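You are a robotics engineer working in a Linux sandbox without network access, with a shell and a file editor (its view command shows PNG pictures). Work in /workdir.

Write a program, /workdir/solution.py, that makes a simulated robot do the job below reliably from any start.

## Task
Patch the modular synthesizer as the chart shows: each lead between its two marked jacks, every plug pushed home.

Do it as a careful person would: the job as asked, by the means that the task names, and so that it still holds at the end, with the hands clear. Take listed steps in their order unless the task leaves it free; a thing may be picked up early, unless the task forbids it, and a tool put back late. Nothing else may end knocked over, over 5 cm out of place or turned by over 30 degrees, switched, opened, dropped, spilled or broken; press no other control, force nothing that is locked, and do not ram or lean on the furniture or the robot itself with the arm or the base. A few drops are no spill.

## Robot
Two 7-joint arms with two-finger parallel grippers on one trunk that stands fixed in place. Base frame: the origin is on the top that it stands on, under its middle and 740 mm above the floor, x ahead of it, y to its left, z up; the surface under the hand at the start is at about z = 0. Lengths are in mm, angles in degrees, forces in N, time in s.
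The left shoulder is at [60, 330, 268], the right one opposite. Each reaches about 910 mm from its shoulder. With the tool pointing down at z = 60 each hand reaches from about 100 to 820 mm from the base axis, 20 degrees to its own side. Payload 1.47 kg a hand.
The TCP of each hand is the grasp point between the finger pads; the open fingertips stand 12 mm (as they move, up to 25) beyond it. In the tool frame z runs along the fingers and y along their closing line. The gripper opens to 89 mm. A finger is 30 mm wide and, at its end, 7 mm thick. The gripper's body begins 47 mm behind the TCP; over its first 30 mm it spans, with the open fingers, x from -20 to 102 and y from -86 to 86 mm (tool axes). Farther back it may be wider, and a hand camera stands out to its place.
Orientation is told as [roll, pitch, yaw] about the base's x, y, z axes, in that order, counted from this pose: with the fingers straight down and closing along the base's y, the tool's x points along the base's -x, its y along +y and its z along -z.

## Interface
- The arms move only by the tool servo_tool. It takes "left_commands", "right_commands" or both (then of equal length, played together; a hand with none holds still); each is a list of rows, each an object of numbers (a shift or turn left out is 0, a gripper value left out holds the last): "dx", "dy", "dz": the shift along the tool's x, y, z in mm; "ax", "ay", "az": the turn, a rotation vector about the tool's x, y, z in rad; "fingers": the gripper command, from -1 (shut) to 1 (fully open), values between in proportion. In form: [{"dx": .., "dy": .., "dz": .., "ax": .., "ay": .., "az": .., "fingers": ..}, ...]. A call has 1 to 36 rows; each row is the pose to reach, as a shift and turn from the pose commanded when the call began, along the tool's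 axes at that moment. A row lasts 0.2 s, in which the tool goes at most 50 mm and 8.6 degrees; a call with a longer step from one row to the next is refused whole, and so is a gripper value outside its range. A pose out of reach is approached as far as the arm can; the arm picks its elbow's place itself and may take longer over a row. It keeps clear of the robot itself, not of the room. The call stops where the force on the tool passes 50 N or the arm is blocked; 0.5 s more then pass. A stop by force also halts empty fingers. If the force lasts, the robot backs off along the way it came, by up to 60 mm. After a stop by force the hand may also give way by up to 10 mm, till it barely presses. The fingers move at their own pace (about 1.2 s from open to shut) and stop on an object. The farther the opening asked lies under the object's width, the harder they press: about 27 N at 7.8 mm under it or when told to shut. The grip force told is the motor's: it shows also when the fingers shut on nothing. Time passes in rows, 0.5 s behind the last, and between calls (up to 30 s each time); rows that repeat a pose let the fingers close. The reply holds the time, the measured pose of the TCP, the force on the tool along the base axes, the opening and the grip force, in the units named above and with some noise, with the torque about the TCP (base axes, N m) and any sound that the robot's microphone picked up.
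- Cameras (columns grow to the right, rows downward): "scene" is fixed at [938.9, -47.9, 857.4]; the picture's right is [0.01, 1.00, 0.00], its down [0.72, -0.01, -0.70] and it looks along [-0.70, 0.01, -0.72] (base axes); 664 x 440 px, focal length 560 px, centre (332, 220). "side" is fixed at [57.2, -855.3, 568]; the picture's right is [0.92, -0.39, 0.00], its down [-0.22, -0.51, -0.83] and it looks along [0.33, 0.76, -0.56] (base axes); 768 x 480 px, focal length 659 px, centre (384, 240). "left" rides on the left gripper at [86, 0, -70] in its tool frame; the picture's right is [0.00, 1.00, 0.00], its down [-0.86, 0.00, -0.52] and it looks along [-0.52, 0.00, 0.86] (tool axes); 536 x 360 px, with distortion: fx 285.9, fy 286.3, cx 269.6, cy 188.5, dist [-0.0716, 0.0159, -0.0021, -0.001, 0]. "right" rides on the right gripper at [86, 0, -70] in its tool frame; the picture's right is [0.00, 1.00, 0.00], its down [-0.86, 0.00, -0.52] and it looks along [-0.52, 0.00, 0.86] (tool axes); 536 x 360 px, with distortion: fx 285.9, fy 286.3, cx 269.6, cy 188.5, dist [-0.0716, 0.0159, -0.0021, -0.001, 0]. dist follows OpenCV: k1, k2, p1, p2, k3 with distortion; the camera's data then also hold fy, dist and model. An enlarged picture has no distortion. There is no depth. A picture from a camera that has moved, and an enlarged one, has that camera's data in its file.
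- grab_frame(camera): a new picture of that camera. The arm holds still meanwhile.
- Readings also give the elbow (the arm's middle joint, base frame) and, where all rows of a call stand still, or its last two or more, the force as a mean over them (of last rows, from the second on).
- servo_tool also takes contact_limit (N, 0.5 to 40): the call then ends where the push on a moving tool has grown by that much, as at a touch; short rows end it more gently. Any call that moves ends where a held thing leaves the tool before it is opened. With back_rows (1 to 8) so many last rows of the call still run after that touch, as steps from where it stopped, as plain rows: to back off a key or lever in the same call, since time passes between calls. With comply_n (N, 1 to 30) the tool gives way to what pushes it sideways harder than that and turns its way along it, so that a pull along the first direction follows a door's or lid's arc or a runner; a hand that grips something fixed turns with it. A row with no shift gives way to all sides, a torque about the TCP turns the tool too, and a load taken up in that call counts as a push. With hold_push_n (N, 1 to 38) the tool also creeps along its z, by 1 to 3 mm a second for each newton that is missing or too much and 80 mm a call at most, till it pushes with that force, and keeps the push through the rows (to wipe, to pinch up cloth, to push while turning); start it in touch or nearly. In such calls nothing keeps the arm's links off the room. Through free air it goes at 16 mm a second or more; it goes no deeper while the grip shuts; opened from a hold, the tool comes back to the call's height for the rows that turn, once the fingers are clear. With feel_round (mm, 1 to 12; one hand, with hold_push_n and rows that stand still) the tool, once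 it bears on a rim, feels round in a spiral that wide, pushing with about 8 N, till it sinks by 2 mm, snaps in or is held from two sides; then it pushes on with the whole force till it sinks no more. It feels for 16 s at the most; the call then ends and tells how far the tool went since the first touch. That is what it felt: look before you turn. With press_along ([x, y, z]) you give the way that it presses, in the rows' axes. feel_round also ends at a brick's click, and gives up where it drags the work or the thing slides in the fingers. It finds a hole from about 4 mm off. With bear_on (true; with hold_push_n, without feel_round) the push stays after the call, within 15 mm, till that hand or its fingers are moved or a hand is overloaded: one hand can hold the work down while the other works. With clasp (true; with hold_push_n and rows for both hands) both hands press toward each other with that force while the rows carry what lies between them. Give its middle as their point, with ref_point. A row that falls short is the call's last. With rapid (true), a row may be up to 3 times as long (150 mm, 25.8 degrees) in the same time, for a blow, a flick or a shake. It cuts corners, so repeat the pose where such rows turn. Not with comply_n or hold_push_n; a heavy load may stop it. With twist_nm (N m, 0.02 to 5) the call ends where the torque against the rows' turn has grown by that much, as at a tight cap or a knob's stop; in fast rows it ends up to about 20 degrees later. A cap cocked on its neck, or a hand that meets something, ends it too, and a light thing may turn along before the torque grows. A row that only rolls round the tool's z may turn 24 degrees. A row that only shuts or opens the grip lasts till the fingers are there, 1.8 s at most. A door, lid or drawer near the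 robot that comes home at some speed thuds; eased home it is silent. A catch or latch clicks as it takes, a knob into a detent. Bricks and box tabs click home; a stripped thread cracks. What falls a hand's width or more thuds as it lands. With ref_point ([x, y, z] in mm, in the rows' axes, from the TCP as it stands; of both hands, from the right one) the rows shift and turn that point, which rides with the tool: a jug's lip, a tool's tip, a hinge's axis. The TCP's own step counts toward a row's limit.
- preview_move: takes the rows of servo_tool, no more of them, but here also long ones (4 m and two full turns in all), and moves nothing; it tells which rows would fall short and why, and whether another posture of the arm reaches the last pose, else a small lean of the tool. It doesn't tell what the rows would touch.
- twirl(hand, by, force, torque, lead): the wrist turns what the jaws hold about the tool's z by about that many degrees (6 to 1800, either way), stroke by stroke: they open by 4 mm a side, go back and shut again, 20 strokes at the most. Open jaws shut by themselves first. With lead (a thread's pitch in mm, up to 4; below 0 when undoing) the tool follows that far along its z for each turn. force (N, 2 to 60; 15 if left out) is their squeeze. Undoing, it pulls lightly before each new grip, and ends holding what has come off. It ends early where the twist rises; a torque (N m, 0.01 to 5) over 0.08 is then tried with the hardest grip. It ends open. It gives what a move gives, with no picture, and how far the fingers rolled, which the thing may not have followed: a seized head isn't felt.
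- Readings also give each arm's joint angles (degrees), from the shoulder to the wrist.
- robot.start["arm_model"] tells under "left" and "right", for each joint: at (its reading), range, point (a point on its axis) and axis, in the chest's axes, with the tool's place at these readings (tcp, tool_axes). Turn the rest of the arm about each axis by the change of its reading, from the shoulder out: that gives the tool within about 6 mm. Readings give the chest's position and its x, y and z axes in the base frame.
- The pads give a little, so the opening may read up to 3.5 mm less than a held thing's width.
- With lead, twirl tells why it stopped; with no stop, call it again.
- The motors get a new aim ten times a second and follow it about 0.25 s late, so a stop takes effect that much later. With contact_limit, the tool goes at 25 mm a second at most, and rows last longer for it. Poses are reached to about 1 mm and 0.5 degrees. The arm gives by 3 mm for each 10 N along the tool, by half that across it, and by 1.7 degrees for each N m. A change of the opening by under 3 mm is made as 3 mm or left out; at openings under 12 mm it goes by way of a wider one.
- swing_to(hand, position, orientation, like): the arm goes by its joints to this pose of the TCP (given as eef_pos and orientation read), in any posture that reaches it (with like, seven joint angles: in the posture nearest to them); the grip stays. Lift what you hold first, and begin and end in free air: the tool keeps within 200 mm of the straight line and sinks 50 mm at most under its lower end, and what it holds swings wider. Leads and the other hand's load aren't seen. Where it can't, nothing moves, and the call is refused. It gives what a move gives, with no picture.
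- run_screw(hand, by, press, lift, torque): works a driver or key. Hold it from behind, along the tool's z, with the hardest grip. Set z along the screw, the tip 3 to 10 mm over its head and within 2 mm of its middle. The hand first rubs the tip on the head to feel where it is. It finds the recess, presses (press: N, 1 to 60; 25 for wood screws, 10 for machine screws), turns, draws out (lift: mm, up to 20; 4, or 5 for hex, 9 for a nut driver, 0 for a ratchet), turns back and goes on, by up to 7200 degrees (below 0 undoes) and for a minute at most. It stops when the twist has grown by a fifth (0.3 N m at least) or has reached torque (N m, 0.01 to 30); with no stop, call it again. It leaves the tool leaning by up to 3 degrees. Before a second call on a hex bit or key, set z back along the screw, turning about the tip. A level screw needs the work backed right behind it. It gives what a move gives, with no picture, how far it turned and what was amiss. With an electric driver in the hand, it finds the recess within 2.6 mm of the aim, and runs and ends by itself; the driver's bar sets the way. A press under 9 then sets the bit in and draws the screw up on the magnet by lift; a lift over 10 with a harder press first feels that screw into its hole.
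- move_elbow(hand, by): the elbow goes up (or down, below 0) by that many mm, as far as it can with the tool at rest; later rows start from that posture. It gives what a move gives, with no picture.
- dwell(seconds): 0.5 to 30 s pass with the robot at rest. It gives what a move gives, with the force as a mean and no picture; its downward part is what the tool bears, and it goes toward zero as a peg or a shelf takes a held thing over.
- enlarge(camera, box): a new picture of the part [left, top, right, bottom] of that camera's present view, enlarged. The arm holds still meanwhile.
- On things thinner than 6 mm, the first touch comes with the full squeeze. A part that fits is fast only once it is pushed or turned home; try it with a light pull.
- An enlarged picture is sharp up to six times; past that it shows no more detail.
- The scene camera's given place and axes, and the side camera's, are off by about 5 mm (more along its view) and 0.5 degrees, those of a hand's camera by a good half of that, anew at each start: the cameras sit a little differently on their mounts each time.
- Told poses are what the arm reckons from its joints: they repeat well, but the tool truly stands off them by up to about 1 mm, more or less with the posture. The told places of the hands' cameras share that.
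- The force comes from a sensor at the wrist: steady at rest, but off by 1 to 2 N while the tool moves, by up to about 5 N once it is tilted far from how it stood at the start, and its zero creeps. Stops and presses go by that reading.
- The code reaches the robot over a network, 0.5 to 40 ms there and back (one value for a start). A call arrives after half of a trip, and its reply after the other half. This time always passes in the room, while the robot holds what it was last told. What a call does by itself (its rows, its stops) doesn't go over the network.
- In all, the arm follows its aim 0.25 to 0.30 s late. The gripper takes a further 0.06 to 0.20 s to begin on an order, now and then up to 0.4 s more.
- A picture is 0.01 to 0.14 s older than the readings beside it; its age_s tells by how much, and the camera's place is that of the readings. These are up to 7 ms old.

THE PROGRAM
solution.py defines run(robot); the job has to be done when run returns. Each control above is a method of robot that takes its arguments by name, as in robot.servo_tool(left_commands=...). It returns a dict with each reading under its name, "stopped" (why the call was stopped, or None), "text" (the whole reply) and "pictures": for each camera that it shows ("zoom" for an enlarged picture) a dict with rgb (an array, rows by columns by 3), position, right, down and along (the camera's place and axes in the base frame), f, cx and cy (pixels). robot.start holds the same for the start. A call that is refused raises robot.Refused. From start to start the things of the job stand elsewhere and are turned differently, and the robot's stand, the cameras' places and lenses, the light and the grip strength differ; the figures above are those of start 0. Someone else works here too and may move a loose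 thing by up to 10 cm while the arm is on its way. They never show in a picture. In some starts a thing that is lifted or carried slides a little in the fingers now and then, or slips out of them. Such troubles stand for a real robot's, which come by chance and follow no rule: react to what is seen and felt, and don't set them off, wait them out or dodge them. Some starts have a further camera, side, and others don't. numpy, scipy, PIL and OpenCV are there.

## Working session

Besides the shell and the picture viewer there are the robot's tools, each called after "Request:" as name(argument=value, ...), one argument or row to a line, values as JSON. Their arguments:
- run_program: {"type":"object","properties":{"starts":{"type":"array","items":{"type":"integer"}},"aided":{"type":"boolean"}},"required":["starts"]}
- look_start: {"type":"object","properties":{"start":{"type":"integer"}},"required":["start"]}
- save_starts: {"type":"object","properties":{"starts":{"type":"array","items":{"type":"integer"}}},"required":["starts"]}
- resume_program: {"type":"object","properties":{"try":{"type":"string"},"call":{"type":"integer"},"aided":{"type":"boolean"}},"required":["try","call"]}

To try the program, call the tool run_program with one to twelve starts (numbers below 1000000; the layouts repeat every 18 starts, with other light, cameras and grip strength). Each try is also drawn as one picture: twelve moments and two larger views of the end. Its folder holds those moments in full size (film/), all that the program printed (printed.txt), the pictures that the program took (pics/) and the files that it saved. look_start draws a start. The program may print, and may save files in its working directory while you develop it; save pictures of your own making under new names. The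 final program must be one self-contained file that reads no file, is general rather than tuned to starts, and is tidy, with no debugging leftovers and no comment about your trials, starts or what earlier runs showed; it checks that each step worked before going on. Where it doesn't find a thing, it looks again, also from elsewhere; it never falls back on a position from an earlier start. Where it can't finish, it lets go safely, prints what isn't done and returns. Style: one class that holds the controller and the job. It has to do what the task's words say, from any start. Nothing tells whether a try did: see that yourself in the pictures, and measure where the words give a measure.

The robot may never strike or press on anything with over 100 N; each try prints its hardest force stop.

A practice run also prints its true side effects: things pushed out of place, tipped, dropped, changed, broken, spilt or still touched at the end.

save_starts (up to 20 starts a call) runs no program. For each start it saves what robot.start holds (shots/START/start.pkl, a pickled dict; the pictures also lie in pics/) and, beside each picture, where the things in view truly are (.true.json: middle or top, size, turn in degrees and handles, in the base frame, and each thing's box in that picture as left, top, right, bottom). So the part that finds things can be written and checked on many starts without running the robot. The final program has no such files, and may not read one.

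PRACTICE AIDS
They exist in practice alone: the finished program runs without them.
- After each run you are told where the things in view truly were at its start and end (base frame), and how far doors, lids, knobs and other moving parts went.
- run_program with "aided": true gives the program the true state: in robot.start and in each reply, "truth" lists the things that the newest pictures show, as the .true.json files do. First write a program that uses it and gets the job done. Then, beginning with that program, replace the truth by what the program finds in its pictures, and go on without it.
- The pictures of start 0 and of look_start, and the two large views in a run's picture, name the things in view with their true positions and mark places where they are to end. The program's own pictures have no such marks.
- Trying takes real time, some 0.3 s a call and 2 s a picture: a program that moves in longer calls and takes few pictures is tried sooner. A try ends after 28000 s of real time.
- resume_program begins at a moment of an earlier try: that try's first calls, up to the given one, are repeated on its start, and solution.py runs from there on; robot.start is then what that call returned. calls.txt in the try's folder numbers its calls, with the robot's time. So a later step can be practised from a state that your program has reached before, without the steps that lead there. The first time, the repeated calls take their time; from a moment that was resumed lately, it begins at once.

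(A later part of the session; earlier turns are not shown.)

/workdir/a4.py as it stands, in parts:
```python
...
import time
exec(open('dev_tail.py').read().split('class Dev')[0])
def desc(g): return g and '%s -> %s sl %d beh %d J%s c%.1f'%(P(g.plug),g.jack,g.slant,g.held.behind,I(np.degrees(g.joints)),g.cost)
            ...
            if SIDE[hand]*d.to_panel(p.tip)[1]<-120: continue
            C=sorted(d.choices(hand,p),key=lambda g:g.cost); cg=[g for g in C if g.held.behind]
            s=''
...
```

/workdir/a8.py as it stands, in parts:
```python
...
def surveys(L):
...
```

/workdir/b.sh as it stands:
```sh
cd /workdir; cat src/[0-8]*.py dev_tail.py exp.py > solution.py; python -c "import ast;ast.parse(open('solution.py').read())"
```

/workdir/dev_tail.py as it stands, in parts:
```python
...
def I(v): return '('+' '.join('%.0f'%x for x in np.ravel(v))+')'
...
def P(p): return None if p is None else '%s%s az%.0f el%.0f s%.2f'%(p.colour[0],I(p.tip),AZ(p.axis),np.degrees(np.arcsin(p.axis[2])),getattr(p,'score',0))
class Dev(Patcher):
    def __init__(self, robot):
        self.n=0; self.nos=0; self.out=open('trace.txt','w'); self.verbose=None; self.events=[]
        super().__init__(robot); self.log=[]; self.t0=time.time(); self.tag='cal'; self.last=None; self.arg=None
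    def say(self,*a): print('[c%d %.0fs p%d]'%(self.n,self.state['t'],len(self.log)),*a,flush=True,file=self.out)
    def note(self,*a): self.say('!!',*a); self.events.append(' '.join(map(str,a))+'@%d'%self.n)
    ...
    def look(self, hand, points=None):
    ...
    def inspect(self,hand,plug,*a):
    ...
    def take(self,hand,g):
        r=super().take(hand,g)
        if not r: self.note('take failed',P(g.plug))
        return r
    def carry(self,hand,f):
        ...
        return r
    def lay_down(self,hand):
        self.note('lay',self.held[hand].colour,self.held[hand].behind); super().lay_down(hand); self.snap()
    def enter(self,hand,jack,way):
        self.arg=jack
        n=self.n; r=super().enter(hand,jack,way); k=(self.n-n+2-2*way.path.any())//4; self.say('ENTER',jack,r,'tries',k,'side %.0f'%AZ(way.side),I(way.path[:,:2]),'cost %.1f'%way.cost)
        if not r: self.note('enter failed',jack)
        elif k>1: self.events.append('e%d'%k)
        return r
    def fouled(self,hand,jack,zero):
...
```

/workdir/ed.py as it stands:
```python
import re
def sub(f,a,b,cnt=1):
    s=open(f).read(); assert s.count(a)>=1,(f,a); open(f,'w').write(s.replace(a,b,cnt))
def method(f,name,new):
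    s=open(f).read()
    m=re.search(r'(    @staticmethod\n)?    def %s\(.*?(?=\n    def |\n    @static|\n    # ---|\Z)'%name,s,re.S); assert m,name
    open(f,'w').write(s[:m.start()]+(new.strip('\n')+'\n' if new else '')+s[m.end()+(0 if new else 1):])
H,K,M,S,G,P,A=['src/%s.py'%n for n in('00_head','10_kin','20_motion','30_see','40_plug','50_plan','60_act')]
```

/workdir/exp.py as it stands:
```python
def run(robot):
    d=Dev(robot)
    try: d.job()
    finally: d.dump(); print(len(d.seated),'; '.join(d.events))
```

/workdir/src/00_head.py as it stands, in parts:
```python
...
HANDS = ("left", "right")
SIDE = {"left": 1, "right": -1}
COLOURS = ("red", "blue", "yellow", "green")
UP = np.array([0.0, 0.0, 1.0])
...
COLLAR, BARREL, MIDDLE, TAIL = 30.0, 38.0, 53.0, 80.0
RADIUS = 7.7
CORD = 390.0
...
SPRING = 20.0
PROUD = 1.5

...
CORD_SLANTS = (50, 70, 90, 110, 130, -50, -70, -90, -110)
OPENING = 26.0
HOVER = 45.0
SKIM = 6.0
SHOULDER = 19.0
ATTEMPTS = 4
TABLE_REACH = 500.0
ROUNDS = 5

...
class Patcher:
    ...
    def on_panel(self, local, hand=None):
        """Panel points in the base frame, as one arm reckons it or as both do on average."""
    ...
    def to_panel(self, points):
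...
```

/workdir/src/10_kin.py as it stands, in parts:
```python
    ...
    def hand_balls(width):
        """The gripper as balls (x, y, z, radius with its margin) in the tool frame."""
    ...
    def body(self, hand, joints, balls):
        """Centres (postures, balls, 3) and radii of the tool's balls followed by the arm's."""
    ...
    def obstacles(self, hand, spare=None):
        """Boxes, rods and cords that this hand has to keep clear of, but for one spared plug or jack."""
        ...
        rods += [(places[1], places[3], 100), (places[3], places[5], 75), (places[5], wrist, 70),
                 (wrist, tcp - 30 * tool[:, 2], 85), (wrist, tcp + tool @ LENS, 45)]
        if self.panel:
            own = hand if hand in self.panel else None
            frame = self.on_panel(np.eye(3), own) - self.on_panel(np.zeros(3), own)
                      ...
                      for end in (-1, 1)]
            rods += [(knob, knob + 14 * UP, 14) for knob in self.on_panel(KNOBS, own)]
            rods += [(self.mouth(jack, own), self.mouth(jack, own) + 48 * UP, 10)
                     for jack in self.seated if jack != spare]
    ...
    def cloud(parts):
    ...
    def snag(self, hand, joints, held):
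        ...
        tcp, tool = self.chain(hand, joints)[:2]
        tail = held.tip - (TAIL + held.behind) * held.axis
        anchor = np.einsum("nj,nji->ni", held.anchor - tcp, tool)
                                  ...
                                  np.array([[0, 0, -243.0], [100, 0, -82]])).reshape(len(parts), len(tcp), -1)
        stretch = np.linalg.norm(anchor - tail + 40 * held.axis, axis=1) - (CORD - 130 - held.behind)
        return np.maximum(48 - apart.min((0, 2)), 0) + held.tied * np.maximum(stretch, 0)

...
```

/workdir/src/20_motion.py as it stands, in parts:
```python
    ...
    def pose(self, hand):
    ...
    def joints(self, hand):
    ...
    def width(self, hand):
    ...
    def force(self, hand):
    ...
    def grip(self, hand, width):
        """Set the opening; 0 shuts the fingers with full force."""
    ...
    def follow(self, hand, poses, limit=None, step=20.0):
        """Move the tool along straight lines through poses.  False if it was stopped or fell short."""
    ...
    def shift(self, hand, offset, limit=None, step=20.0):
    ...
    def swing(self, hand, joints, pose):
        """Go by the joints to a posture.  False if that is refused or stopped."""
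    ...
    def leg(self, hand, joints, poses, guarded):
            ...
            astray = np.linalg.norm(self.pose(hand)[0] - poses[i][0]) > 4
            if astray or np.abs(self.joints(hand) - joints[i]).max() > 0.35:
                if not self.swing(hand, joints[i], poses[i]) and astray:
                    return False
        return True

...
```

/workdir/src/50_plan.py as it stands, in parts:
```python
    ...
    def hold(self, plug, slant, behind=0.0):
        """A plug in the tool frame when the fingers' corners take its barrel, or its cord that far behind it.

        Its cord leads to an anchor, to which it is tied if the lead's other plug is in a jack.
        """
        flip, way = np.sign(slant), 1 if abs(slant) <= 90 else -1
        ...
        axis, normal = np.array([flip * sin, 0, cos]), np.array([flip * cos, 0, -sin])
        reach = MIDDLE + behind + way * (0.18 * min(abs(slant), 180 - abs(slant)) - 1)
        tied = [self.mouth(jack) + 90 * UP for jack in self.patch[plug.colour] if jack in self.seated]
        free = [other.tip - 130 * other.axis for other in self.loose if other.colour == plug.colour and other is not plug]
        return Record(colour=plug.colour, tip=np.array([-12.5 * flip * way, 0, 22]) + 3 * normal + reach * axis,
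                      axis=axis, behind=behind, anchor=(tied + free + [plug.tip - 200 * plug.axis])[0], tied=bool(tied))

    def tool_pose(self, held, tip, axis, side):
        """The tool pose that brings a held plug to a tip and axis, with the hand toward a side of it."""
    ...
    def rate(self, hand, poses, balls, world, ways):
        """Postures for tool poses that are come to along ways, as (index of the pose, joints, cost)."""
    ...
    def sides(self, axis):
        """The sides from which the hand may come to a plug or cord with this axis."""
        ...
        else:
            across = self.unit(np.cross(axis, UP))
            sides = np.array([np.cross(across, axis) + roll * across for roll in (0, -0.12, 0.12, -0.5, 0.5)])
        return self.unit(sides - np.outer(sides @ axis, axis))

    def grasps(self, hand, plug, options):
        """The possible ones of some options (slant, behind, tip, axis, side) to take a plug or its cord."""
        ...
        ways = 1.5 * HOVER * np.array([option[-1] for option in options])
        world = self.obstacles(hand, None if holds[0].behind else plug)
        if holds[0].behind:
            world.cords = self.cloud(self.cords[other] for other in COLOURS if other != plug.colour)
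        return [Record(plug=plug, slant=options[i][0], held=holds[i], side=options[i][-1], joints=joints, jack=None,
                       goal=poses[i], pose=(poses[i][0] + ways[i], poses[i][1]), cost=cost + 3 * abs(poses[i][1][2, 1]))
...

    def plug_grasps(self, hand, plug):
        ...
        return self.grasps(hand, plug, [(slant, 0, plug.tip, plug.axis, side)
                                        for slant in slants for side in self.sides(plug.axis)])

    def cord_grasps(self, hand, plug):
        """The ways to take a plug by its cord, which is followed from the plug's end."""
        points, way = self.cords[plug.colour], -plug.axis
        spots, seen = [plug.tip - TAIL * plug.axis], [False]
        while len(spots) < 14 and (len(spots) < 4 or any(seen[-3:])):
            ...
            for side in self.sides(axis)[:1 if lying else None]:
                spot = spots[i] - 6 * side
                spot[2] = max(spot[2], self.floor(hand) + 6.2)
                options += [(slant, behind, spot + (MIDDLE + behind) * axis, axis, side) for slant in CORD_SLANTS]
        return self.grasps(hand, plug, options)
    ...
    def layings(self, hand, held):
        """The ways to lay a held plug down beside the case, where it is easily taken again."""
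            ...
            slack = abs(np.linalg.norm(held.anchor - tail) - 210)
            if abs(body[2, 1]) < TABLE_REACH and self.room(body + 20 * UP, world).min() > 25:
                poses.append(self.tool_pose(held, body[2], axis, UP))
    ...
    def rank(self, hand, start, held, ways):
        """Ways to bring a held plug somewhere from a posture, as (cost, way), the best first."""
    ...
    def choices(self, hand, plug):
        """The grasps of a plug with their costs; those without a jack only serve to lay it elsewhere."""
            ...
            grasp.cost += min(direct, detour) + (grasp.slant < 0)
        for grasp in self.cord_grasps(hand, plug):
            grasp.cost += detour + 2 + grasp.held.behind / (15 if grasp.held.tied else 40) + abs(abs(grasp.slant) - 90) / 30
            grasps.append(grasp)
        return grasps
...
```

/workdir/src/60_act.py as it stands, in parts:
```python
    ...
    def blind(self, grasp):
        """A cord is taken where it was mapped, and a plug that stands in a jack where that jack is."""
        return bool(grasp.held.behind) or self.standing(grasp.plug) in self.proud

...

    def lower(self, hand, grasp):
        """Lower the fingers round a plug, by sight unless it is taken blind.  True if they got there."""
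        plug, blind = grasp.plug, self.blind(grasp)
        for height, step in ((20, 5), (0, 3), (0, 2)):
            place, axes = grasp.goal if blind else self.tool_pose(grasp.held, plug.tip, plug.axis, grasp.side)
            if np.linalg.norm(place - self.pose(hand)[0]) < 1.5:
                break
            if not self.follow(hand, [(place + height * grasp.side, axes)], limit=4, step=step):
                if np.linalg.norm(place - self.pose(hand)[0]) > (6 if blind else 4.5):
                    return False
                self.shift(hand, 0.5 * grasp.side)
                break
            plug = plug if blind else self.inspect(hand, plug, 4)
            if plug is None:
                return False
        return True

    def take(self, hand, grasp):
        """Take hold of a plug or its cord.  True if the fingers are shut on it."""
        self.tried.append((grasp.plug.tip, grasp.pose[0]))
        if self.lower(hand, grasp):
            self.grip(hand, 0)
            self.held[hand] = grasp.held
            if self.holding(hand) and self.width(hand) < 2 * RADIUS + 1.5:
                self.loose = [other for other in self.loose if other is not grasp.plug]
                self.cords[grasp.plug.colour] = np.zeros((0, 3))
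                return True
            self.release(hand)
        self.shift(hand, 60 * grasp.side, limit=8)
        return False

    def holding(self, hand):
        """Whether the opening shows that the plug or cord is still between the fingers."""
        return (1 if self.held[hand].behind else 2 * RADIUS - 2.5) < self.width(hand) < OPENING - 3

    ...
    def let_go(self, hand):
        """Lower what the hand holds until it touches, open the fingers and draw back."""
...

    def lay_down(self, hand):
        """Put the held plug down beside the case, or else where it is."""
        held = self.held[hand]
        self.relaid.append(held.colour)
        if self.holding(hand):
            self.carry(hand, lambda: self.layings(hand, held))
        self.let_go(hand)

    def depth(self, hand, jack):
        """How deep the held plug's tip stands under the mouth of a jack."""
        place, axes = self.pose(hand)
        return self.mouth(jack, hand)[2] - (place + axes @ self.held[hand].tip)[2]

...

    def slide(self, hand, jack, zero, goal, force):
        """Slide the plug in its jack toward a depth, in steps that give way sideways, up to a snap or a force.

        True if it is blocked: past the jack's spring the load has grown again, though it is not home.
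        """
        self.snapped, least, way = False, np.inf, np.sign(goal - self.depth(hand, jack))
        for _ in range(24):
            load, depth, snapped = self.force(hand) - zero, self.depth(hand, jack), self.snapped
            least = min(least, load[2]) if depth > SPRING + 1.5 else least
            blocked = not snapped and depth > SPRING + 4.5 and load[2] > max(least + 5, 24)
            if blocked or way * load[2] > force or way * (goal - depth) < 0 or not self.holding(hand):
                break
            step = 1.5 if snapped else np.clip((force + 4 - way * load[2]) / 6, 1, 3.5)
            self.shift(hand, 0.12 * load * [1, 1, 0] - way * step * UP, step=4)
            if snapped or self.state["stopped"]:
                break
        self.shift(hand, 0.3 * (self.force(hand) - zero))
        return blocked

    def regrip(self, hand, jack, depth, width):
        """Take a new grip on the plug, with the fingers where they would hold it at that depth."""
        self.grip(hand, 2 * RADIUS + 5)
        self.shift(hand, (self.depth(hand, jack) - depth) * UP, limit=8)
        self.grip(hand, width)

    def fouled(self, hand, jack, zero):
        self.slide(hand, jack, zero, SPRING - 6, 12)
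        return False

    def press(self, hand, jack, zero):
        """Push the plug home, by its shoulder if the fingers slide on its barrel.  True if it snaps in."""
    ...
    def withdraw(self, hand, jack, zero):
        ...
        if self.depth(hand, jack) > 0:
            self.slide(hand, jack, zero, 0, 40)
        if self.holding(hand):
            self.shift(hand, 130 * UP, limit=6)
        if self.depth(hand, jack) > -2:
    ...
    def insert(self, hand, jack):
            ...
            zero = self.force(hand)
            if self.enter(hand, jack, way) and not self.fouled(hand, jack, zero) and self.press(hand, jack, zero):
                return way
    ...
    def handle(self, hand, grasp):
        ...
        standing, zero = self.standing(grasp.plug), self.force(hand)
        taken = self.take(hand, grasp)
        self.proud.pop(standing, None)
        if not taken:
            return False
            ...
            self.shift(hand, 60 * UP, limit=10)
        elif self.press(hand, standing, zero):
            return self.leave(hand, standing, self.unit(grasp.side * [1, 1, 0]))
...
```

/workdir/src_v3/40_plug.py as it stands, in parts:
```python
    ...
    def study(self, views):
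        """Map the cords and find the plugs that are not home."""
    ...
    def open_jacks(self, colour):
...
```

View /workdir/v/a.png

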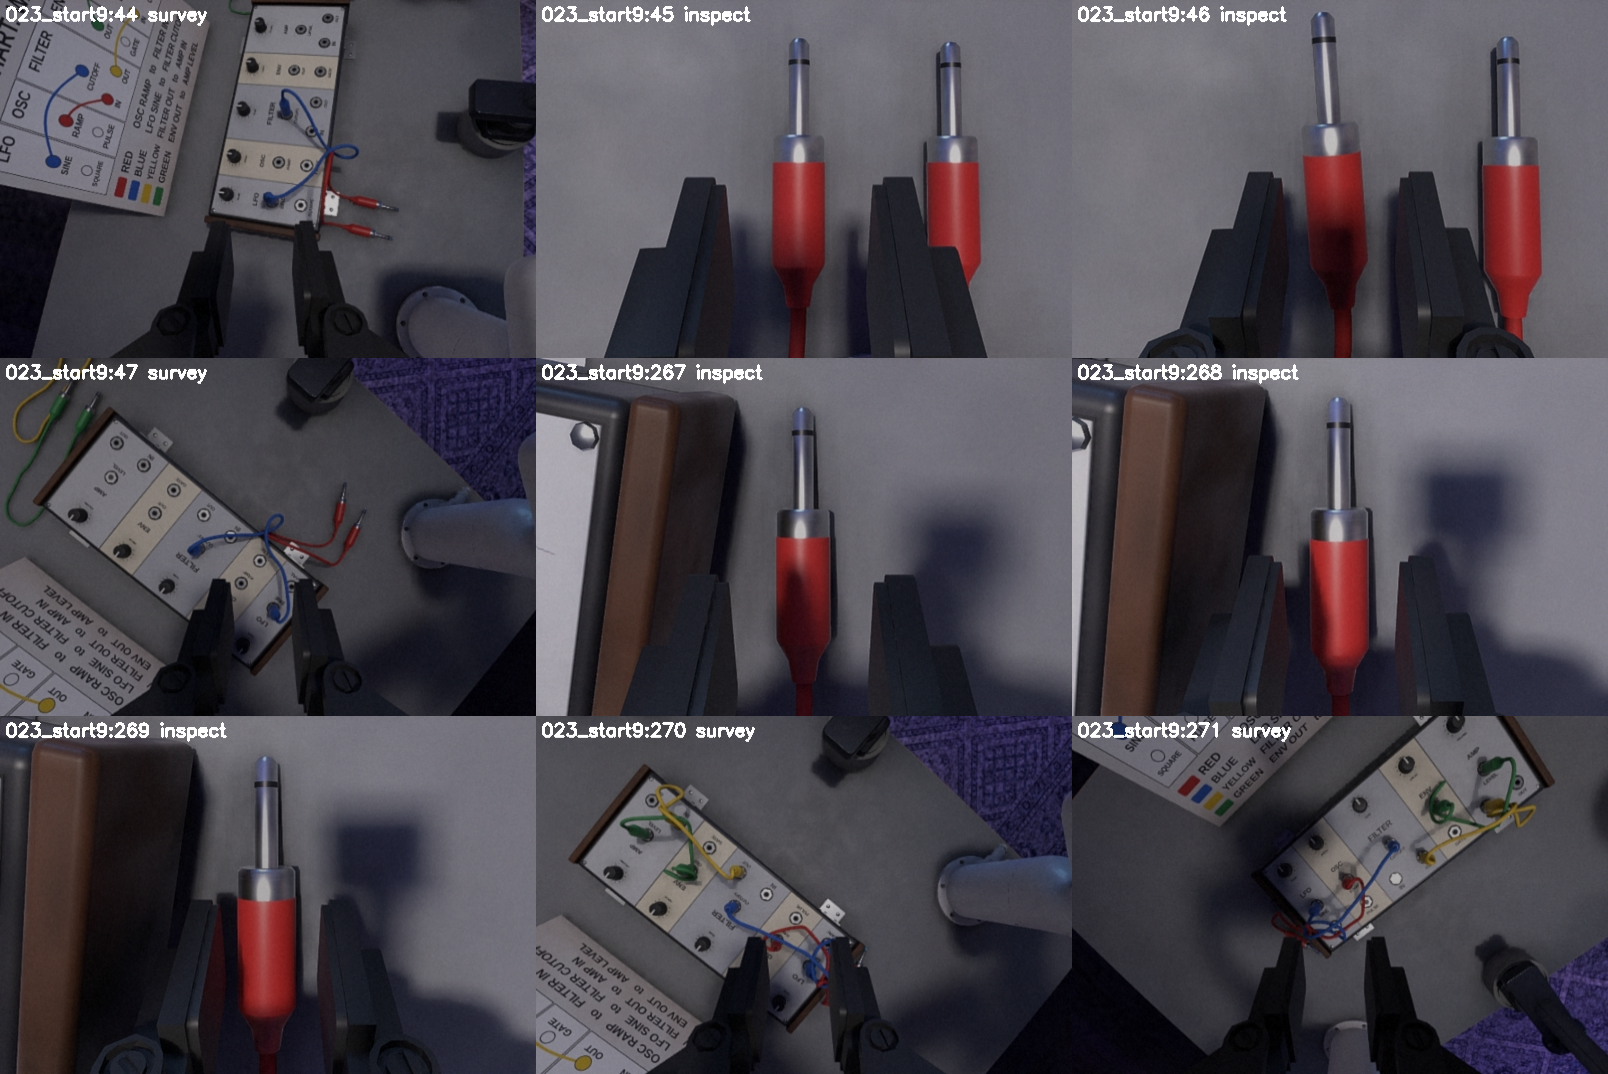

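```bash
cd /workdir; rm -rf src_v4; cp -r src src_v4; cat > e1.py <<'E'
from ed import *
# keep-out, constants
sub(H,'PROUD = 1.5','PROUD = 1.0')
sub(H,'SHOULDER = 19.0\n','')
sub(H,'ROUNDS = 5','ROUNDS = 8')
sub(H,'OPENING = 26.0\n','OPENING = 26.0\nSHAFT_GRIP = -43.0\nSTIFF = 60.0\nBENCH = 700.0\n')
sub(K,"""            rods += [(knob,""","""            boxes += [(self.on_panel([100, end * (BENCH + 300), 0], own), frame, np.array([400, 300, 320]))
                      for end in (-1, 1)]
            rods += [(knob,""")
sub(K,"tail = held.tip - (TAIL + held.behind) * held.axis","tail = held.tip - (TAIL + np.clip(held.behind, 0, STIFF)) * held.axis")
sub(K,"(CORD - 130 - held.behind)","(CORD - 130 - max(held.behind, 0))")
sub(M,"""            if astray or np.abs(self.joints(hand) - joints[i]).max() > 0.35:
                if not self.swing(hand, joints[i], poses[i]) and astray:
                    return False
""","""            drift = np.abs(self.joints(hand) - joints[i]).max()
            if (astray or drift > 0.35) and not self.swing(hand, joints[i], poses[i]) and (astray or drift > 0.7):
                return False
""")
sub(P,'''take its barrel, or its cord that far behind it.

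        Its cord''','''take its barrel, or its cord that far behind it.

        Below 0 they take its shaft.  A long end of cord counts as a short one, since it hangs down.
        The cord''')
sub(P,"reach = MIDDLE + behind + way","reach = MIDDLE + min(behind, STIFF) + way")
sub(P,'''        world = self.obstacles(hand, None if holds[0].behind else plug)
        if holds[0].behind:
            world.cords = self.cloud(self.cords[other] for other in COLOURS if other != plug.colour)
''','''        world = self.obstacles(hand, None if holds[0].behind > 0 else plug)
''')
sub(P,'''                                        for slant in slants for side in self.sides(plug.axis)])
''','''                                        for slant in slants for side in self.sides(plug.axis)])

    def shaft_grasps(self, hand, plug):
        return self.grasps(hand, plug, [(slant, SHAFT_GRIP, plug.tip, plug.axis, side)
                                        for slant in CORD_SLANTS for side in self.sides(plug.axis)])
''')
sub(P,"spot = spots[i] - 6 * side","spot = spots[i] - 8 * side")
sub(P,"options += [(slant, behind, spot + (MIDDLE + behind) * axis, axis, side) for slant in CORD_SLANTS]",
      "tip = spot + (MIDDLE + min(behind, STIFF)) * axis\n                options += [(slant, behind, tip, axis, side) for slant in CORD_SLANTS]")
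sub(P,"if abs(body[2, 1]) < TABLE_REACH and","farthest = body[2] + max(held.behind - STIFF, 0) * axis\n            if abs(farthest[1]) < TABLE_REACH and")
sub(P,"        for grasp in self.cord_grasps(hand, plug):\n            grasp.cost += detour + 2 + grasp.held.behind / (15 if grasp.held.tied else 40) + abs(abs(grasp.slant) - 90) / 30\n",
"        for grasp in self.shaft_grasps(hand, plug) + self.cord_grasps(hand, plug):\n            behind = max(grasp.held.behind, 0)\n            grasp.cost += detour + 2 + behind / (15 if grasp.held.tied else 40) + abs(abs(grasp.slant) - 90) / 30\n")
method(A,'fouled','')
sub(A," and not self.fouled(hand, jack, zero)","")
method(A,'slide','''
    def slide(self, hand, jack, zero, goal, force):
        """Slide the plug in its jack toward a depth, in steps that give way sideways, up to a snap or a force.

        True if it is blocked: past the jack's spring the load has grown again, though it is not home.
        """
        self.snapped, least, way = False, np.inf, np.sign(goal - self.depth(hand, jack))
        for _ in range(24):
            load, depth = self.force(hand) - zero, self.depth(hand, jack)
            least = min(least, load[2]) if depth > SPRING + 1.5 else least
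            blocked = not self.snapped and depth > SPRING + 4.5 and load[2] > max(least + 5, 24)
            if blocked or self.snapped or way * load[2] > force or way * (goal - depth) < 0 or not self.holding(hand):
                break
            step = np.clip((force + 4 - way * load[2]) / 6, 1, 3.5)
            if not self.shift(hand, 0.12 * load * [1, 1, 0] - way * step * UP, step=4) and self.state["stopped"]:
                break
        return blocked

    def bottom(self, hand, zero):
        """Push a plug that is all but home until it bears on the end of its jack."""
        for _ in range(7):
            load = self.force(hand) - zero
            if load[2] > 25:
                break
            self.shift(hand, 0.12 * load * [1, 1, 0] - 1.5 * UP, step=4)

    def relax(self, hand, zero):
        """Give way until the tool bears no load."""
        self.shift(hand, 0.3 * (self.force(hand) - zero))
''')
method(A,'regrip','''
    def regrip(self, hand, jack, zero):
        """Take a new grip higher up on the barrel, down which the fingers have slid."""
        self.relax(hand, zero)
        self.grip(hand, 2 * RADIUS + 5)
        self.shift(hand, max(self.depth(hand, jack) - SPRING, 0) * UP, limit=8)
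        self.grip(hand, 0)
''')
method(A,'press','''
    def press(self, hand, jack, zero, latched=False):
        """Push the plug home, with new grips if the fingers slide.  True if it snaps in or is latched already."""
        for _ in range(0 if latched else GRIPS):
            blocked = self.slide(hand, jack, zero, COLLAR + 3, 32)
            latched = self.snapped
            if latched:
                break
            self.regrip(hand, jack, zero)
            if blocked:
                break
        if latched:
            self.bottom(hand, zero)
            self.relax(hand, zero)
        return latched
''')
sub(H,'ATTEMPTS = 4\n','ATTEMPTS = 4\nGRIPS = 3\n')
sub(A,"""            self.slide(hand, jack, zero, 0, 40)
""","""            self.slide(hand, jack, zero, 0, 40)
            self.relax(hand, zero)
""")
sub(A,"""        taken = self.take(hand, grasp)
        self.proud.pop(standing, None)
""","""        taken = self.take(hand, grasp)
        latched = self.proud.pop(standing, np.inf) < 2
""")
sub(A,"elif self.press(hand, standing, zero):","elif self.press(hand, standing, zero, latched):")
sub(A,"if self.holding(hand) and self.width(hand) < 2 * RADIUS + 1.5:","if self.holding(hand) and self.width(hand) < (9.5 if grasp.held.behind > 0 else 2 * RADIUS + 2.5):")
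method(A,'lay_down','''
    def lay_down(self, hand):
        """Put the held plug down beside the case, or else as far toward there as it comes."""
        held = self.held[hand]
        self.relaid.append(held.colour)
        if self.holding(hand) and not self.carry(hand, lambda: self.layings(hand, held)) and self.holding(hand):
            place = self.pose(hand)[0]
            self.shift(hand, np.clip(190 - place[2], 0, 100) * UP, limit=4)
            way = (self.on_panel([-30, SIDE[hand] * 330, 0]) - place) * [1, 1, 0]
            self.shift(hand, way * min(1, 200 / np.linalg.norm(way)), limit=4)
        self.let_go(hand)
''')
D='dev_tail.py'
method(D,'fouled','''
    def bottom(self,hand,zero):
        self.verbose=[]; self.depth(hand,self.jack); f=self.shift
        def sh(*a,**k): r=f(*a,**k); self.depth(hand,self.jack); return r
        self.shift=sh; super().bottom(hand,zero); del self.shift; v,self.verbose=self.verbose,None; self.say('BOTTOM',*v)
    def press(self,hand,jack,*a):
        self.jack=jack; return super().press(hand,jack,*a)
    def release(self,hand):
        self.w=self.width(hand)
        if self.taking: self.tag='takefail'; self.look(hand)
        super().release(hand)
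''')
sub(D,"""        r=super().take(hand,g)
        if not r: self.note('take failed',P(g.plug))""","""        self.w=None; self.taking=True; r=super().take(hand,g); self.taking=False
        if not r: self.note('take failed',P(g.plug),'beh',g.held.behind,'w',self.w)""")
sub(D,"self.events=[]\n","self.events=[]; self.taking=False\n")
sub(D,"k=(self.n-n+2-2*way.path.any())//4","k=(self.n-n+2-2*way.path.any())//4")
E
python3 e1.py; sed -i 's/cg=\[g for g in C if g.held.behind\]/cg=[g for g in C if g.held.behind]; sh=[g for g in C if g.held.behind<0]/; s/| cord.,len(cg)/| cord'"'"',len(cg),len(sh)/' a4.py; cat a8.py | head -20; python3 a4.py 023_start9:59,137,248,257,270 023_start8 2>&1 | cut -c1-250
```

```text
from off import *
def surveys(L):
    i=0
    while i<len(L):
        if L[i]['tag']=='survey':
            j=i
            while j<len(L) and j<i+6 and L[j]['tag']=='survey' and L[j]['view'].hand==L[i]['view'].hand: j+=1
            yield i,L[i:j]; i=j
        else: i+=1
if __name__=='__main__':
  for run in sys.argv[1:]:
    d,L=load(run)
    for i,E in surveys(L):
        V=[e['view'] for e in E]; out=[]
        for jack,c in E[0]['seated'].items():
            T=[t for e in E for t in e['truth'] if t['name']==c+' patch plug' and np.linalg.norm(t['centre'][:2]-d.mouth(jack)[:2])<8]
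            rises=np.arange(-4.,30); m=d.mouth(jack,V[0].hand)+(23+rises[:,None])*UP
            sc=d.plug_score(V,c,m,np.tile(-UP,(len(rises),1)))
            out.append('%s %.0f/%s(%.2f)'%(c[0],d.rise(V,jack,c),T[0]['centre'][2]-60 if T else None,sc.max()))
        if out: print(run,i,V[0].hand[0],*out)
023_start8 13 l b(329 422 8) az204 el0 s0.93 -> LFO SINE sl 45 beh 0 J(-52 32 39 108 -14 93 -157) c2.8 1.8s
      249 r(242 354 8) az195 el0 s0.99 -> OSC RAMP sl 36 beh 0 J(-52 26 45 125 -10 92 -157) c3.5 | cord 196 19  None sl -70 beh -43 J(-6 -25 -4 162 0 62 5) c15.1 at (259 358 30) lay 35 (210 446 80) c1.1
      188 r(256 306 8) az196 el0 s0.99 -> OSC RAMP sl 45 beh 0 J(-81 33 74 132 -13 83 -157) c5.2 | cord 167 3  None sl -70 beh 43 J(0 -5 -4 145 4 60 9) c16.0 at (355 335 28) lay 13 (294 424 80) c0.5
      285 b(309 464 8) az205 el0 s0.98 -> LFO SINE sl 45 beh 0 J(-64 35 47 109 -20 95 -157) c3.2 | cord 224 44  None sl -70 beh -43 J(-22 -4 -6 143 -1 61 -1) c15.0 at (325 471 30) lay 35 (260 446 80) c0.4
      279 b(329 422 8) az204 el0 s0.93 -> LFO SINE sl 45 beh 0 J(-52 32 39 108 -14 93 -157) c2.8 | cord 218 39  None sl -70 beh -43 J(-15 -4 -5 143 1 61 3) c14.9 at (345 429 30) lay 35 (210 446 80) c0.8
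023_start8 25 l b(308 499 8) az123 el0 s0.97 -> FILTER CUTOFF sl 45 beh 0 J(5 3 -2 143 -38 69 151) c-17.8 1.4s
      188 r(255 308 8) az194 el0 s0.99 -> OSC RAMP sl 45 beh 0 J(-81 34 74 132 -15 84 -157) c5.5 | cord 168 3  None sl -70 beh 43 J(0 -5 -4 145 4 60 9) c16.0 at (355 335 28) lay 19 (294 424 80) c0.5
      247 r(242 354 8) az195 el0 s0.98 -> OSC RAMP sl 36 beh 0 J(-52 26 45 125 -10 92 -157) c3.5 | cord 194 19  None sl -70 beh -43 J(-6 -25 -4 162 0 62 5) c15.1 at (259 358 30) lay 40 (210 446 80) c1.1
      207 b(308 499 8) az123 el0 s0.97 -> FILTER CUTOFF sl 45 beh 0 J(5 3 -2 143 -38 69 151) c2.2 | cord 160 42  None sl 90 beh -43 J(-26 -12 -6 153 -2 46 92) c15.1 at (317 489 27) lay 37 (273 477 77) c1.5
023_start8 39 l r(242 353 8) az196 el0 s0.98 -> OSC RAMP sl 36 beh 0 J(-52 25 44 125 -9 92 -157) c7.0 1.2s
      194 r(255 309 8) az194 el0 s0.99 -> OSC RAMP sl 45 beh 0 J(-81 34 74 132 -15 84 -157) c6.1 | cord 174 3  None sl -70 beh 43 J(0 -5 -4 145 4 60 9) c16.0 at (354 335 28) lay 26 (294 424 80) c0.6
      255 r(242 353 8) az196 el0 s0.98 -> OSC RAMP sl 36 beh 0 J(-52 25 44 125 -9 92 -157) c4.0 | cord 202 19  None sl -70 beh -43 J(-6 -25 -4 162 1 62 6) c15.1 at (259 357 30) lay 54 (277 474 80) c0.9
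023_start8 51 l r(251 305 10) az170 el-9 s0.93 -> None sl -70 beh -43 J(-11 -20 -9 161 14 63 -44) c-0.6 1.0s
      404 r(251 305 10) az170 el-9 s0.93 -> None sl -70 beh -43 J(-11 -20 -9 161 14 63 -44) c16.4 | cord 403 5  None sl -70 beh -43 J(-11 -20 -9 161 14 63 -44) c16.4 at (267 312 32) lay 72 (277 394 80) c-0.3
023_start8 57 l y(482 201 110) az186 el59 s0.61 -> None sl 130 beh -43 J(-26 20 29 108 14 67 -157) c34.5 0.7s
      0 r(249 303 8) az173 el0 s0.83 | cord 0 0  
      27 y(482 201 110) az186 el59 s0.61 -> None sl 130 beh -43 J(-26 20 29 108 14 67 -157) c17.1 | cord 27 27  None sl 130 beh -43 J(-26 20 29 108 14 67 -157) c17.1 at (496 213 122) lay 67 (442 390 80) c7.2
023_start8 63 r g(295 -258 8) az161 el0 s0.98 -> AMP LEVEL sl 45 beh 0 J(-43 21 44 125 2 82 -157) c2.5 2.6s
      113 y(139 -230 8) az173 el0 s0.96 -> AMP IN sl 54 beh 0 J(24 -14 -3 157 11 72 -156) c2.2 | cord 78 13  None sl -50 beh -43 J(21 -21 -3 164 15 75 16) c15.9 at (161 -233 30) lay 32 (258 -365 80) c5.2
      166 y(133 -278 8) az173 el0 s0.94 -> AMP IN sl 54 beh 0 J(30 -19 -18 160 1 74 -157) c2.8 | cord 136 7  None sl -50 beh -43 J(7 -25 -0 167 9 77 9) c16.3 at (155 -281 30) lay 32 (258 -365 80) c4.1
      279 g(309 -213 8) az162 el0 s0.98 -> AMP LEVEL sl 45 beh 0 J(-24 21 31 121 9 82 -157) c3.3 | cord 222 30  None sl -70 beh -43 J(18 -9 -3 149 13 57 25) c15.0 at (326 -218 30) lay 53 (407 -370 80) c5.5
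      292 g(295 -258 8) az161 el0 s0.98 -> AMP LEVEL sl 45 beh 0 J(-43 21 44 125 2 82 -157) c2.5 | cord 237 41  None sl -70 beh 75 J(4 6 -3 132 8 61 15) c16.7 at (423 -303 28) lay 30 (433 -270 80) c3.5
023_start8 75 r g(246 -181 8) az192 el0 s0.87 -> None sl -110 beh -43 J(-6 -30 25 166 -140 -26 153) c-1.0 2.3s
      199 y(139 -230 8) az172 el0 s0.96 -> AMP IN sl 54 beh 0 J(24 -14 -3 157 11 72 -156) c2.2 | cord 164 13  None sl -50 beh -43 J(20 -21 -3 164 16 75 16) c15.9 at (161 -233 30) lay 53 (438 -325 80) c3.1
      170 y(132 -277 8) az173 el0 s0.94 -> AMP IN sl 54 beh 0 J(30 -19 -18 160 2 74 -157) c2.8 | cord 140 7  None sl -50 beh -43 J(7 -25 0 167 10 77 9) c16.4 at (154 -280 30) lay 53 (408 -365 80) c2.7
      289 g(246 -181 8) az192 el0 s0.87 -> None sl -110 beh -43 J(-6 -30 25 166 -140 -26 153) c19.0 | cord 289 6  None sl -110 beh -43 J(-6 -30 25 166 -140 -26 153) c19.0 at (249 -184 30) lay 82 (443 -264 80) c4.9
023_start8 87 r y(168 -276 8) az212 el0 s0.94 -> FILTER OUT sl 54 beh 0 J(102 -43 -79 150 -30 85 -157) c-10.4 1.7s
      86 y(168 -276 8) az212 el0 s0.94 -> FILTER OUT sl 54 beh 0 J(102 -43 -79 150 -30 85 -157) c6.5 | cord 60 9  None sl -50 beh -43 J(31 -14 -1 158 -2 76 -1) c16.7 at (187 -264 30) lay 55 (267 -245 80) c3.0
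      273 g(245 -182 8) az192 el0 s0.87 -> None sl -110 beh -43 J(-5 -30 25 166 -140 -26 154) c19.0 | cord 273 6  None sl -110 beh -43 J(-5 -30 25 166 -140 -26 154) c19.0 at (248 -184 30) lay 82 (403 -304 80) c2.5
023_start8 99 r g(246 -182 8) az193 el0 s0.86 -> None sl -110 beh -43 J(-5 -30 24 166 -141 -26 154) c-1.0 1.4s
      266 g(246 -182 8) az193 el0 s0.86 -> None sl -110 beh -43 J(-5 -30 24 166 -141 -26 154) c19.0 | cord 266 6  None sl -110 beh -43 J(-5 -30 24 166 -141 -26 154) c19.0 at (249 -184 30) lay 82 (253 -305 80) c2.3
023_start8 105 r g(248 -179 8) az187 el0 s0.93 -> None sl 110 beh -43 J(74 -15 -7 160 140 -30 93) c-1.6 1.3s
      130 g(248 -179 8) az187 el0 s0.93 -> None sl 110 beh -43 J(74 -15 -7 160 140 -30 93) c18.4 | cord 130 7  None sl 110 beh -43 J(74 -15 -7 160 140 -30 93) c18.4 at (251 -179 30) lay 79 (443 -304 80) c0.2
023_start8 111 r g(240 -179 8) az186 el0 s0.95 -> None sl 110 beh -43 J(74 -15 -5 161 141 -31 96) c-1.7 1.1s
      67 g(240 -179 8) az186 el0 s0.95 -> None sl 110 beh -43 J(74 -15 -5 161 141 -31 96) c18.3 | cord 67 8  None sl 110 beh -43 J(74 -15 -5 161 141 -31 96) c18.3 at (243 -179 30) lay 84 (443 -304 80) c0.2
023_start8 117 r g(240 -178 8) az185 el0 s0.93 -> None sl 110 beh -43 J(74 -15 -4 160 141 -31 97) c-1.9 1.1s
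      62 g(240 -178 8) az185 el0 s0.93 -> None sl 110 beh -43 J(74 -15 -4 160 141 -31 97) c18.1 | cord 62 8  None sl 110 beh -43 J(74 -15 -4 160 141 -31 97) c18.1 at (243 -178 30) lay 84 (443 -304 80) c0.2
023_start8 130 l None 0.4s
      0 r(250 304 8) az172 el0 s0.81 | cord 0 0  
023_start8 136 l None 0.0s
023_start8 142 l r(273 423 8) az128 el0 s0.99 -> FILTER IN sl 54 beh 0 J(18 -6 -8 149 -26 68 155) c-12.0 0.8s
      192 r(273 423 8) az128 el0 s0.99 -> FILTER IN sl 54 beh 0 J(18 -6 -8 149 -26 68 155) c5.0 | cord 163 39  None sl 70 beh -43 J(-4 -25 -3 164 -22 54 138) c15.3 at (284 410 30) lay 58 (405 370 80) c-0.5
023_start8 155 l None 0.0s
023_start8 164 r g(240 -179 8) az186 el0 s0.94 -> None sl 110 beh -43 J(74 -15 -5 161 141 -31 96) c-1.7 1.1s
      52 g(240 -179 8) az186 el0 s0.94 -> None sl 110 beh -43 J(74 -15 -5 161 141 -31 96) c18.3 | cord 52 8  None sl 110 beh -43 J(74 -15 -5 161 141 -31 96) c18.3 at (243 -179 30) lay 84 (443 -304 80) c0.2
023_start8 170 r None 0.0s
023_start8 176 r g(293 170 101) az113 el-6 s0.92 -> ENV OUT sl 45 beh 0 J(39 22 2 103 47 71 -82) c-15.4 1.2s
      346 g(293 170 101) az113 el-6 s0.92 -> ENV OUT sl 45 beh 0 J(39 22 2 103 47 71 -82) c4.6 | cord 334 47  None sl 70 beh -43 J(59 11 2 112 14 49 -61) c15.0 at (299 156 125) lay 90 (439 -290 80) c0.9
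023_start8 189 r g(475 -314 8) az317 el0 s0.98 -> ENV OUT sl 45 beh 0 J(27 -7 -1 157 -78 43 135) c-10.4 1.1s
      177 g(475 -314 8) az317 el0 s0.98 -> ENV OUT sl 45 beh 0 J(27 -7 -1 157 -78 43 135) c9.6 | cord 123 48  None sl -90 beh -43 J(7 1 -4 141 0 39 -134) c14.8 at (466 -306 27) lay 62 (390 -335 77) c-0.2
```

```bash
cd /workdir; cat > e2.py <<'E'
from ed import *
sub(H,'SHAFT_GRIP = -43.0\n','NARROW = 14.0\n')
sub(H,'OPENING = 26.0\n','SHAFT_GRIPS = ((50, -43), (70, -43), (90, -43), (110, -41), (130, -33))\nOPENING = 26.0\n')
sub(P,"        return Record(colour=plug.colour, tip=np.array([-12.5 * flip * way, 0, 22]) + 3 * normal + reach * axis,\n                      axis=axis, behind=behind, anchor=(tied + free + [plug.tip - 200 * plug.axis])[0], tied=bool(tied))",
"""        corner = np.array([-12.5 * flip * way, 0, 22]) + (0.5 if behind < 0 else 3) * normal
        return Record(colour=plug.colour, tip=corner + reach * axis, axis=axis, behind=behind, tied=bool(tied),
                      anchor=(tied + free + [plug.tip - 200 * plug.axis])[0])""")
sub(P,"(0, -0.12, 0.12, -0.5, 0.5)","(0, -0.12, 0.12, -0.3, 0.3, -0.5, 0.5)")
method(P,'shaft_grasps','''
    def shaft_grasps(self, hand, plug):
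        """The ways to take a plug by its shaft, with narrow fingers that fit in close beside the case."""
        return self.grasps(hand, plug, [(flip * slant, behind, plug.tip, plug.axis, side) for flip in (1, -1)
                                        for slant, behind in SHAFT_GRIPS for side in self.sides(plug.axis)], NARROW)
''')
method(P,'grasps','''
    def grasps(self, hand, plug, options, opening=OPENING):
        """The possible ones of some options (slant, behind, tip, axis, side) to take a plug or its cord."""
        if not options:
            return []
        holds = [self.hold(plug, slant, behind) for slant, behind, *_ in options]
        poses = [self.tool_pose(held, *option[2:]) for held, option in zip(holds, options)]
        ways = 1.5 * HOVER * np.array([option[-1] for option in options])
        world = self.obstacles(hand, None if holds[0].behind > 0 else plug)
        return [Record(plug=plug, slant=options[i][0], held=holds[i], side=options[i][-1], opening=opening,
                       joints=joints, goal=poses[i], pose=(poses[i][0] + ways[i], poses[i][1]), jack=None,
                       cost=cost + 3 * abs(poses[i][1][2, 1]))
                for i, joints, cost in self.rate(hand, poses, self.hand_balls(opening), world, ways)]
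''')
sub(A,"return bool(grasp.held.behind) or self.standing","return grasp.held.behind > 0 or self.standing")
method(A,'lower','''
    def lower(self, hand, grasp):
        """Lower the fingers round a plug, by sight where they are wide enough to see between.  True if they got there."""
        plug, blind, narrow = grasp.plug, self.blind(grasp), grasp.opening < OPENING
        for height, step in ((20, 5), (0, 3), (0, 2)):
            tip = plug.tip - 2.5 * narrow * grasp.side
            place, axes = grasp.goal if blind else self.tool_pose(grasp.held, tip, plug.axis, grasp.side)
            if np.linalg.norm(place - self.pose(hand)[0]) < 1.5:
                break
            if not self.follow(hand, [(place + height * grasp.side, axes)], limit=4, step=step):
                if np.linalg.norm(place - self.pose(hand)[0]) > (6 if blind or narrow else 4.5):
                    return False
                self.shift(hand, 0.5 * grasp.side)
                break
            plug = plug if blind or narrow else self.inspect(hand, plug, 4)
            if plug is None:
                return False
        return True
''')
method(A,'take','''
    def take(self, hand, grasp):
        """Take hold of a plug or its cord.  True if the fingers are shut on it."""
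        self.tried.append((grasp.plug.tip, grasp.pose[0]))
        self.grip(hand, grasp.opening)
        if self.lower(hand, grasp):
            self.grip(hand, 0)
            self.held[hand] = grasp.held
            if self.holding(hand) and self.width(hand) < (9.5 if grasp.held.behind > 0 else 2 * RADIUS + 2.5):
                self.loose = [other for other in self.loose if other is not grasp.plug]
                self.cords[grasp.plug.colour] = np.zeros((0, 3))
                return True
            self.grip(hand, grasp.opening)
        self.shift(hand, 60 * grasp.side, limit=8)
        self.release(hand)
        return False
''')
D='dev_tail.py'
method(D,'release','''
    def grip(self,hand,w):
        if self.taking and w and self.held[hand]: self.w=self.width(hand); self.tag='takefail'; self.look(hand); self.taking=False
        super().grip(hand,w)
''')
E
python3 e2.py; cat > a11.py <<'E'
from a8 import *
exec(open('dev_tail.py').read().split('class Dev')[0])
import time
def desc(g): return g and '%s sl %d beh %d roll %.1f c%.1f'%(g.jack,g.slant,g.held.behind,g.goal[1][2,1],g.cost)
for run in sys.argv[1:]:
    d,L=load(run); d.state=dict(d.state); d.possible=lambda h,p:True
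    for i,E in surveys(L):
        if len(E)<6 or len(E[0]['seated'])%2==0: continue
        V=[e['view'] for e in E]; hand=V[0].hand; d.seated=dict(E[0]['seated'])
        for h in HANDS: d.state[h+'_joint angles']=np.degrees(E[-1]['joints'][h])
        d.study(V)
        for p in d.loose:
            if SIDE[hand]*d.to_panel(p.tip)[1]<-120 or len(d.open_jacks(p.colour))!=1: continue
            C=sorted(d.choices(hand,p),key=lambda g:g.cost)
            if C and C[0].jack: continue
            s=''
            if C:
                keep=d.cords[p.colour]; d.cords[p.colour]=np.zeros((0,3)); r=d.rank(hand,C[0].joints,C[0].held,d.layings(hand,C[0].held)); s='lay %d'%len(r)+(' c%.1f'%r[0][0] if r else ''); d.cords[p.colour]=keep
            print(run[4:],i,P(p),I(d.to_panel(p.tip)[:2]),[sum(np.sign(g.held.behind)==k for g in C) for k in(0,-1,1)],desc(C[0]) if C else None,s,flush=True)
E
(python3 a11.py 023_start9 023_start0 023_start3 023_start12 > /tmp/o1 2>&1 &) ; python3 a11.py 023_start8 023_start6 023_start7 023_start2 > /tmp/o2 2>&1; sleep 20; cat /tmp/o1 /tmp/o2 | sed 's/np.int64//g' | cut -c1-150
```

```text
start9 59 r(263 265 8) az70 el0 s0.99 (-88 256) [(0), (27), (36)] None sl 130 beh -33 roll 0.0 c15.8 lay 72 c-1.0
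start9 137 r(268 270 8) az67 el0 s0.97 (-84 260) [(0), (33), (26)] None sl 130 beh -33 roll 0.0 c15.8 lay 69 c-1.1
start9 162 r(268 270 8) az67 el0 s0.98 (-84 260) [(0), (33), (27)] None sl 130 beh -33 roll 0.0 c15.8 lay 69 c-1.1
start9 168 r(269 270 8) az66 el0 s0.95 (-82 260) [(0), (34), (0)] None sl -110 beh -41 roll 0.1 c15.7 lay 75 c-1.0
start9 174 r(268 271 8) az67 el0 s0.96 (-84 261) [(0), (34), (0)] None sl 130 beh -33 roll 0.0 c15.8 lay 69 c-1.1
start9 196 r(267 270 8) az67 el0 s0.97 (-84 261) [(0), (31), (0)] None sl 130 beh -33 roll 0.0 c15.8 lay 69 c-1.1
start9 202 r(267 271 8) az68 el0 s0.95 (-85 261) [(0), (32), (12)] None sl 130 beh -33 roll 0.0 c15.8 lay 69 c-1.1
start9 208 r(266 271 8) az69 el0 s0.96 (-86 261) [(0), (32), (0)] None sl 130 beh -33 roll 0.0 c15.8 lay 69 c-1.1
start9 214 r(268 266 8) az65 el0 s0.99 (-84 257) [(0), (27), (0)] None sl -110 beh -41 roll 0.1 c15.7 lay 76 c-1.0
start9 239 r(267 266 8) az65 el0 s0.99 (-84 256) [(0), (27), (0)] None sl -110 beh -41 roll 0.1 c15.7 lay 76 c-1.0
start9 251 r(248 241 8) az74 el0 s0.97 (-104 231) [(0), (4), (10)] None sl -50 beh -43 roll -0.3 c17.8 lay 61 c3.9
start9 257 r(256 247 8) az194 el0 s0.96 (-96 237) [(2), (17), (0)] None sl -70 beh -43 roll 0.3 c16.0 lay 80 c-0.4
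start0 51 r(132 174 8) az185 el0 s0.93 (-169 215) [(6), (20), (216)] None sl 70 beh -43 roll 0.3 c15.8 lay 69 c2.2
start0 64 r(398 186 62) az96 el37 s0.68 (98 226) [(0), (7), (0)] None sl 110 beh -41 roll -0.1 c15.1 lay 53 c-0.4
start0 107 g(145 -278 8) az189 el0 s0.91 (-156 -237) [(0), (9), (160)] None sl 50 beh -43 roll 0.4 c16.9 lay 60 c-0.1
start0 168 r(193 242 8) az157 el0 s0.98 (-107 283) [(2), (28), (317)] None sl 75 beh 0 roll -0.1 c14.7 lay 57 c-0.4
start3 57 r(276 149 3) az167 el-33 s0.76 (-74 239) [(0), (10), (647)] None sl 50 beh -43 roll -0.4 c17.1 lay 97 c-0.7
start3 120 y(84 -472 8) az237 el0 s0.99 (-266 -383) [(0), (30), (15)] None sl 130 beh -33 roll 0.0 c16.1 lay 70 c-1.0
start3 126 y(83 -472 8) az236 el0 s0.98 (-267 -382) [(0), (31), (15)] None sl 130 beh -33 roll 0.0 c16.1 lay 70 c-1.0
start3 154 y(88 -475 8) az239 el0 s0.98 (-262 -385) [(1), (34), (18)] None sl 130 beh -33 roll 0.0 c16.0 lay 70 c-1.0
start12 51 r(201 165 8) az166 el0 s0.99 (-149 255) [(6), (55), (42)] None sl 110 beh 0 roll 0.0 c15.2 lay 106 c0.1
start8 51 r(251 304 8) az172 el0 s0.81 (-100 244) [(0), (17), (0)] None sl -70 beh -43 roll 0.3 c15.9 lay 71 c-0.3
start8 57 r(253 304 4) az171 el-17 s0.94 (-98 244) [(0), (11), (536)] None sl 50 beh -43 roll -0.3 c16.8 lay 74 c-0.7
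start8 87 g(245 -182 8) az192 el0 s0.85 (-107 -242) [(0), (30), (308)] None sl -70 beh -43 roll -0.4 c16.7 lay 88 c-0.6
start8 164 g(240 -181 8) az188 el0 s0.94 (-112 -241) [(0), (28), (52)] None sl -70 beh -43 roll -0.4 c16.4 lay 89 c-0.6
start6 50 r(185 201 8) az168 el0 s0.78 (-116 240) [(0), (12), (272)] None sl 70 beh -43 roll -0.4 c17.0 lay 69 c-0.6
start6 56 r(187 194 8) az174 el0 s0.79 (-113 234) [(0), (8), (88)] None sl 70 beh -43 roll -0.4 c17.8 lay 69 c-0.5
start6 62 r(197 194 8) az176 el0 s0.79 (-103 233) [(0), (6), (174)] None sl 70 beh -43 roll -0.4 c17.4 lay 69 c-0.5
start6 68 r(202 207 8) az169 el0 s0.97 (-99 247) [(0), (16), (163)] None sl -70 beh -43 roll 0.3 c16.2 lay 62 c-0.4
start6 140 y(275 -365 8) az317 el0 s0.98 (-26 -326) [(14), (63), (23)] None sl 110 beh 0 roll 0.1 c13.0 lay 63 c-0.7
start6 164 y(464 159 118) az160 el63 s0.61 (163 198) [(0), (30), (0)] None sl -110 beh -41 roll 0.4 c16.5 lay 0
start7 50 r(236 194 42) az173 el5 s0.67 (-115 234) [(0), (36), (453)] None sl -70 beh -43 roll 0.0 c14.8 lay 81 c-0.5
start7 90 g(270 -369 8) az210 el0 s0.99 (-80 -329) [(0), (6), (117)] None sl -110 beh -41 roll -0.4 c16.7 lay 57 c-1.0
start2 26 r(273 218 8) az164 el0 s0.80 (-78 257) [(0), (34), (0)] None sl -70 beh -43 roll 0.3 c15.9 lay 78 c2.3
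start2 52 r(273 218 8) az166 el0 s0.79 (-78 257) [(0), (36), (0)] None sl -70 beh -43 roll 0.3 c15.8 lay 85 c-0.6
```

```bash
cd /workdir; echo "" > exp.py; sh b.sh; python -m pyflakes solution.py 2>&1 | head
```

```text
python3.13: No module named pyflakes
```

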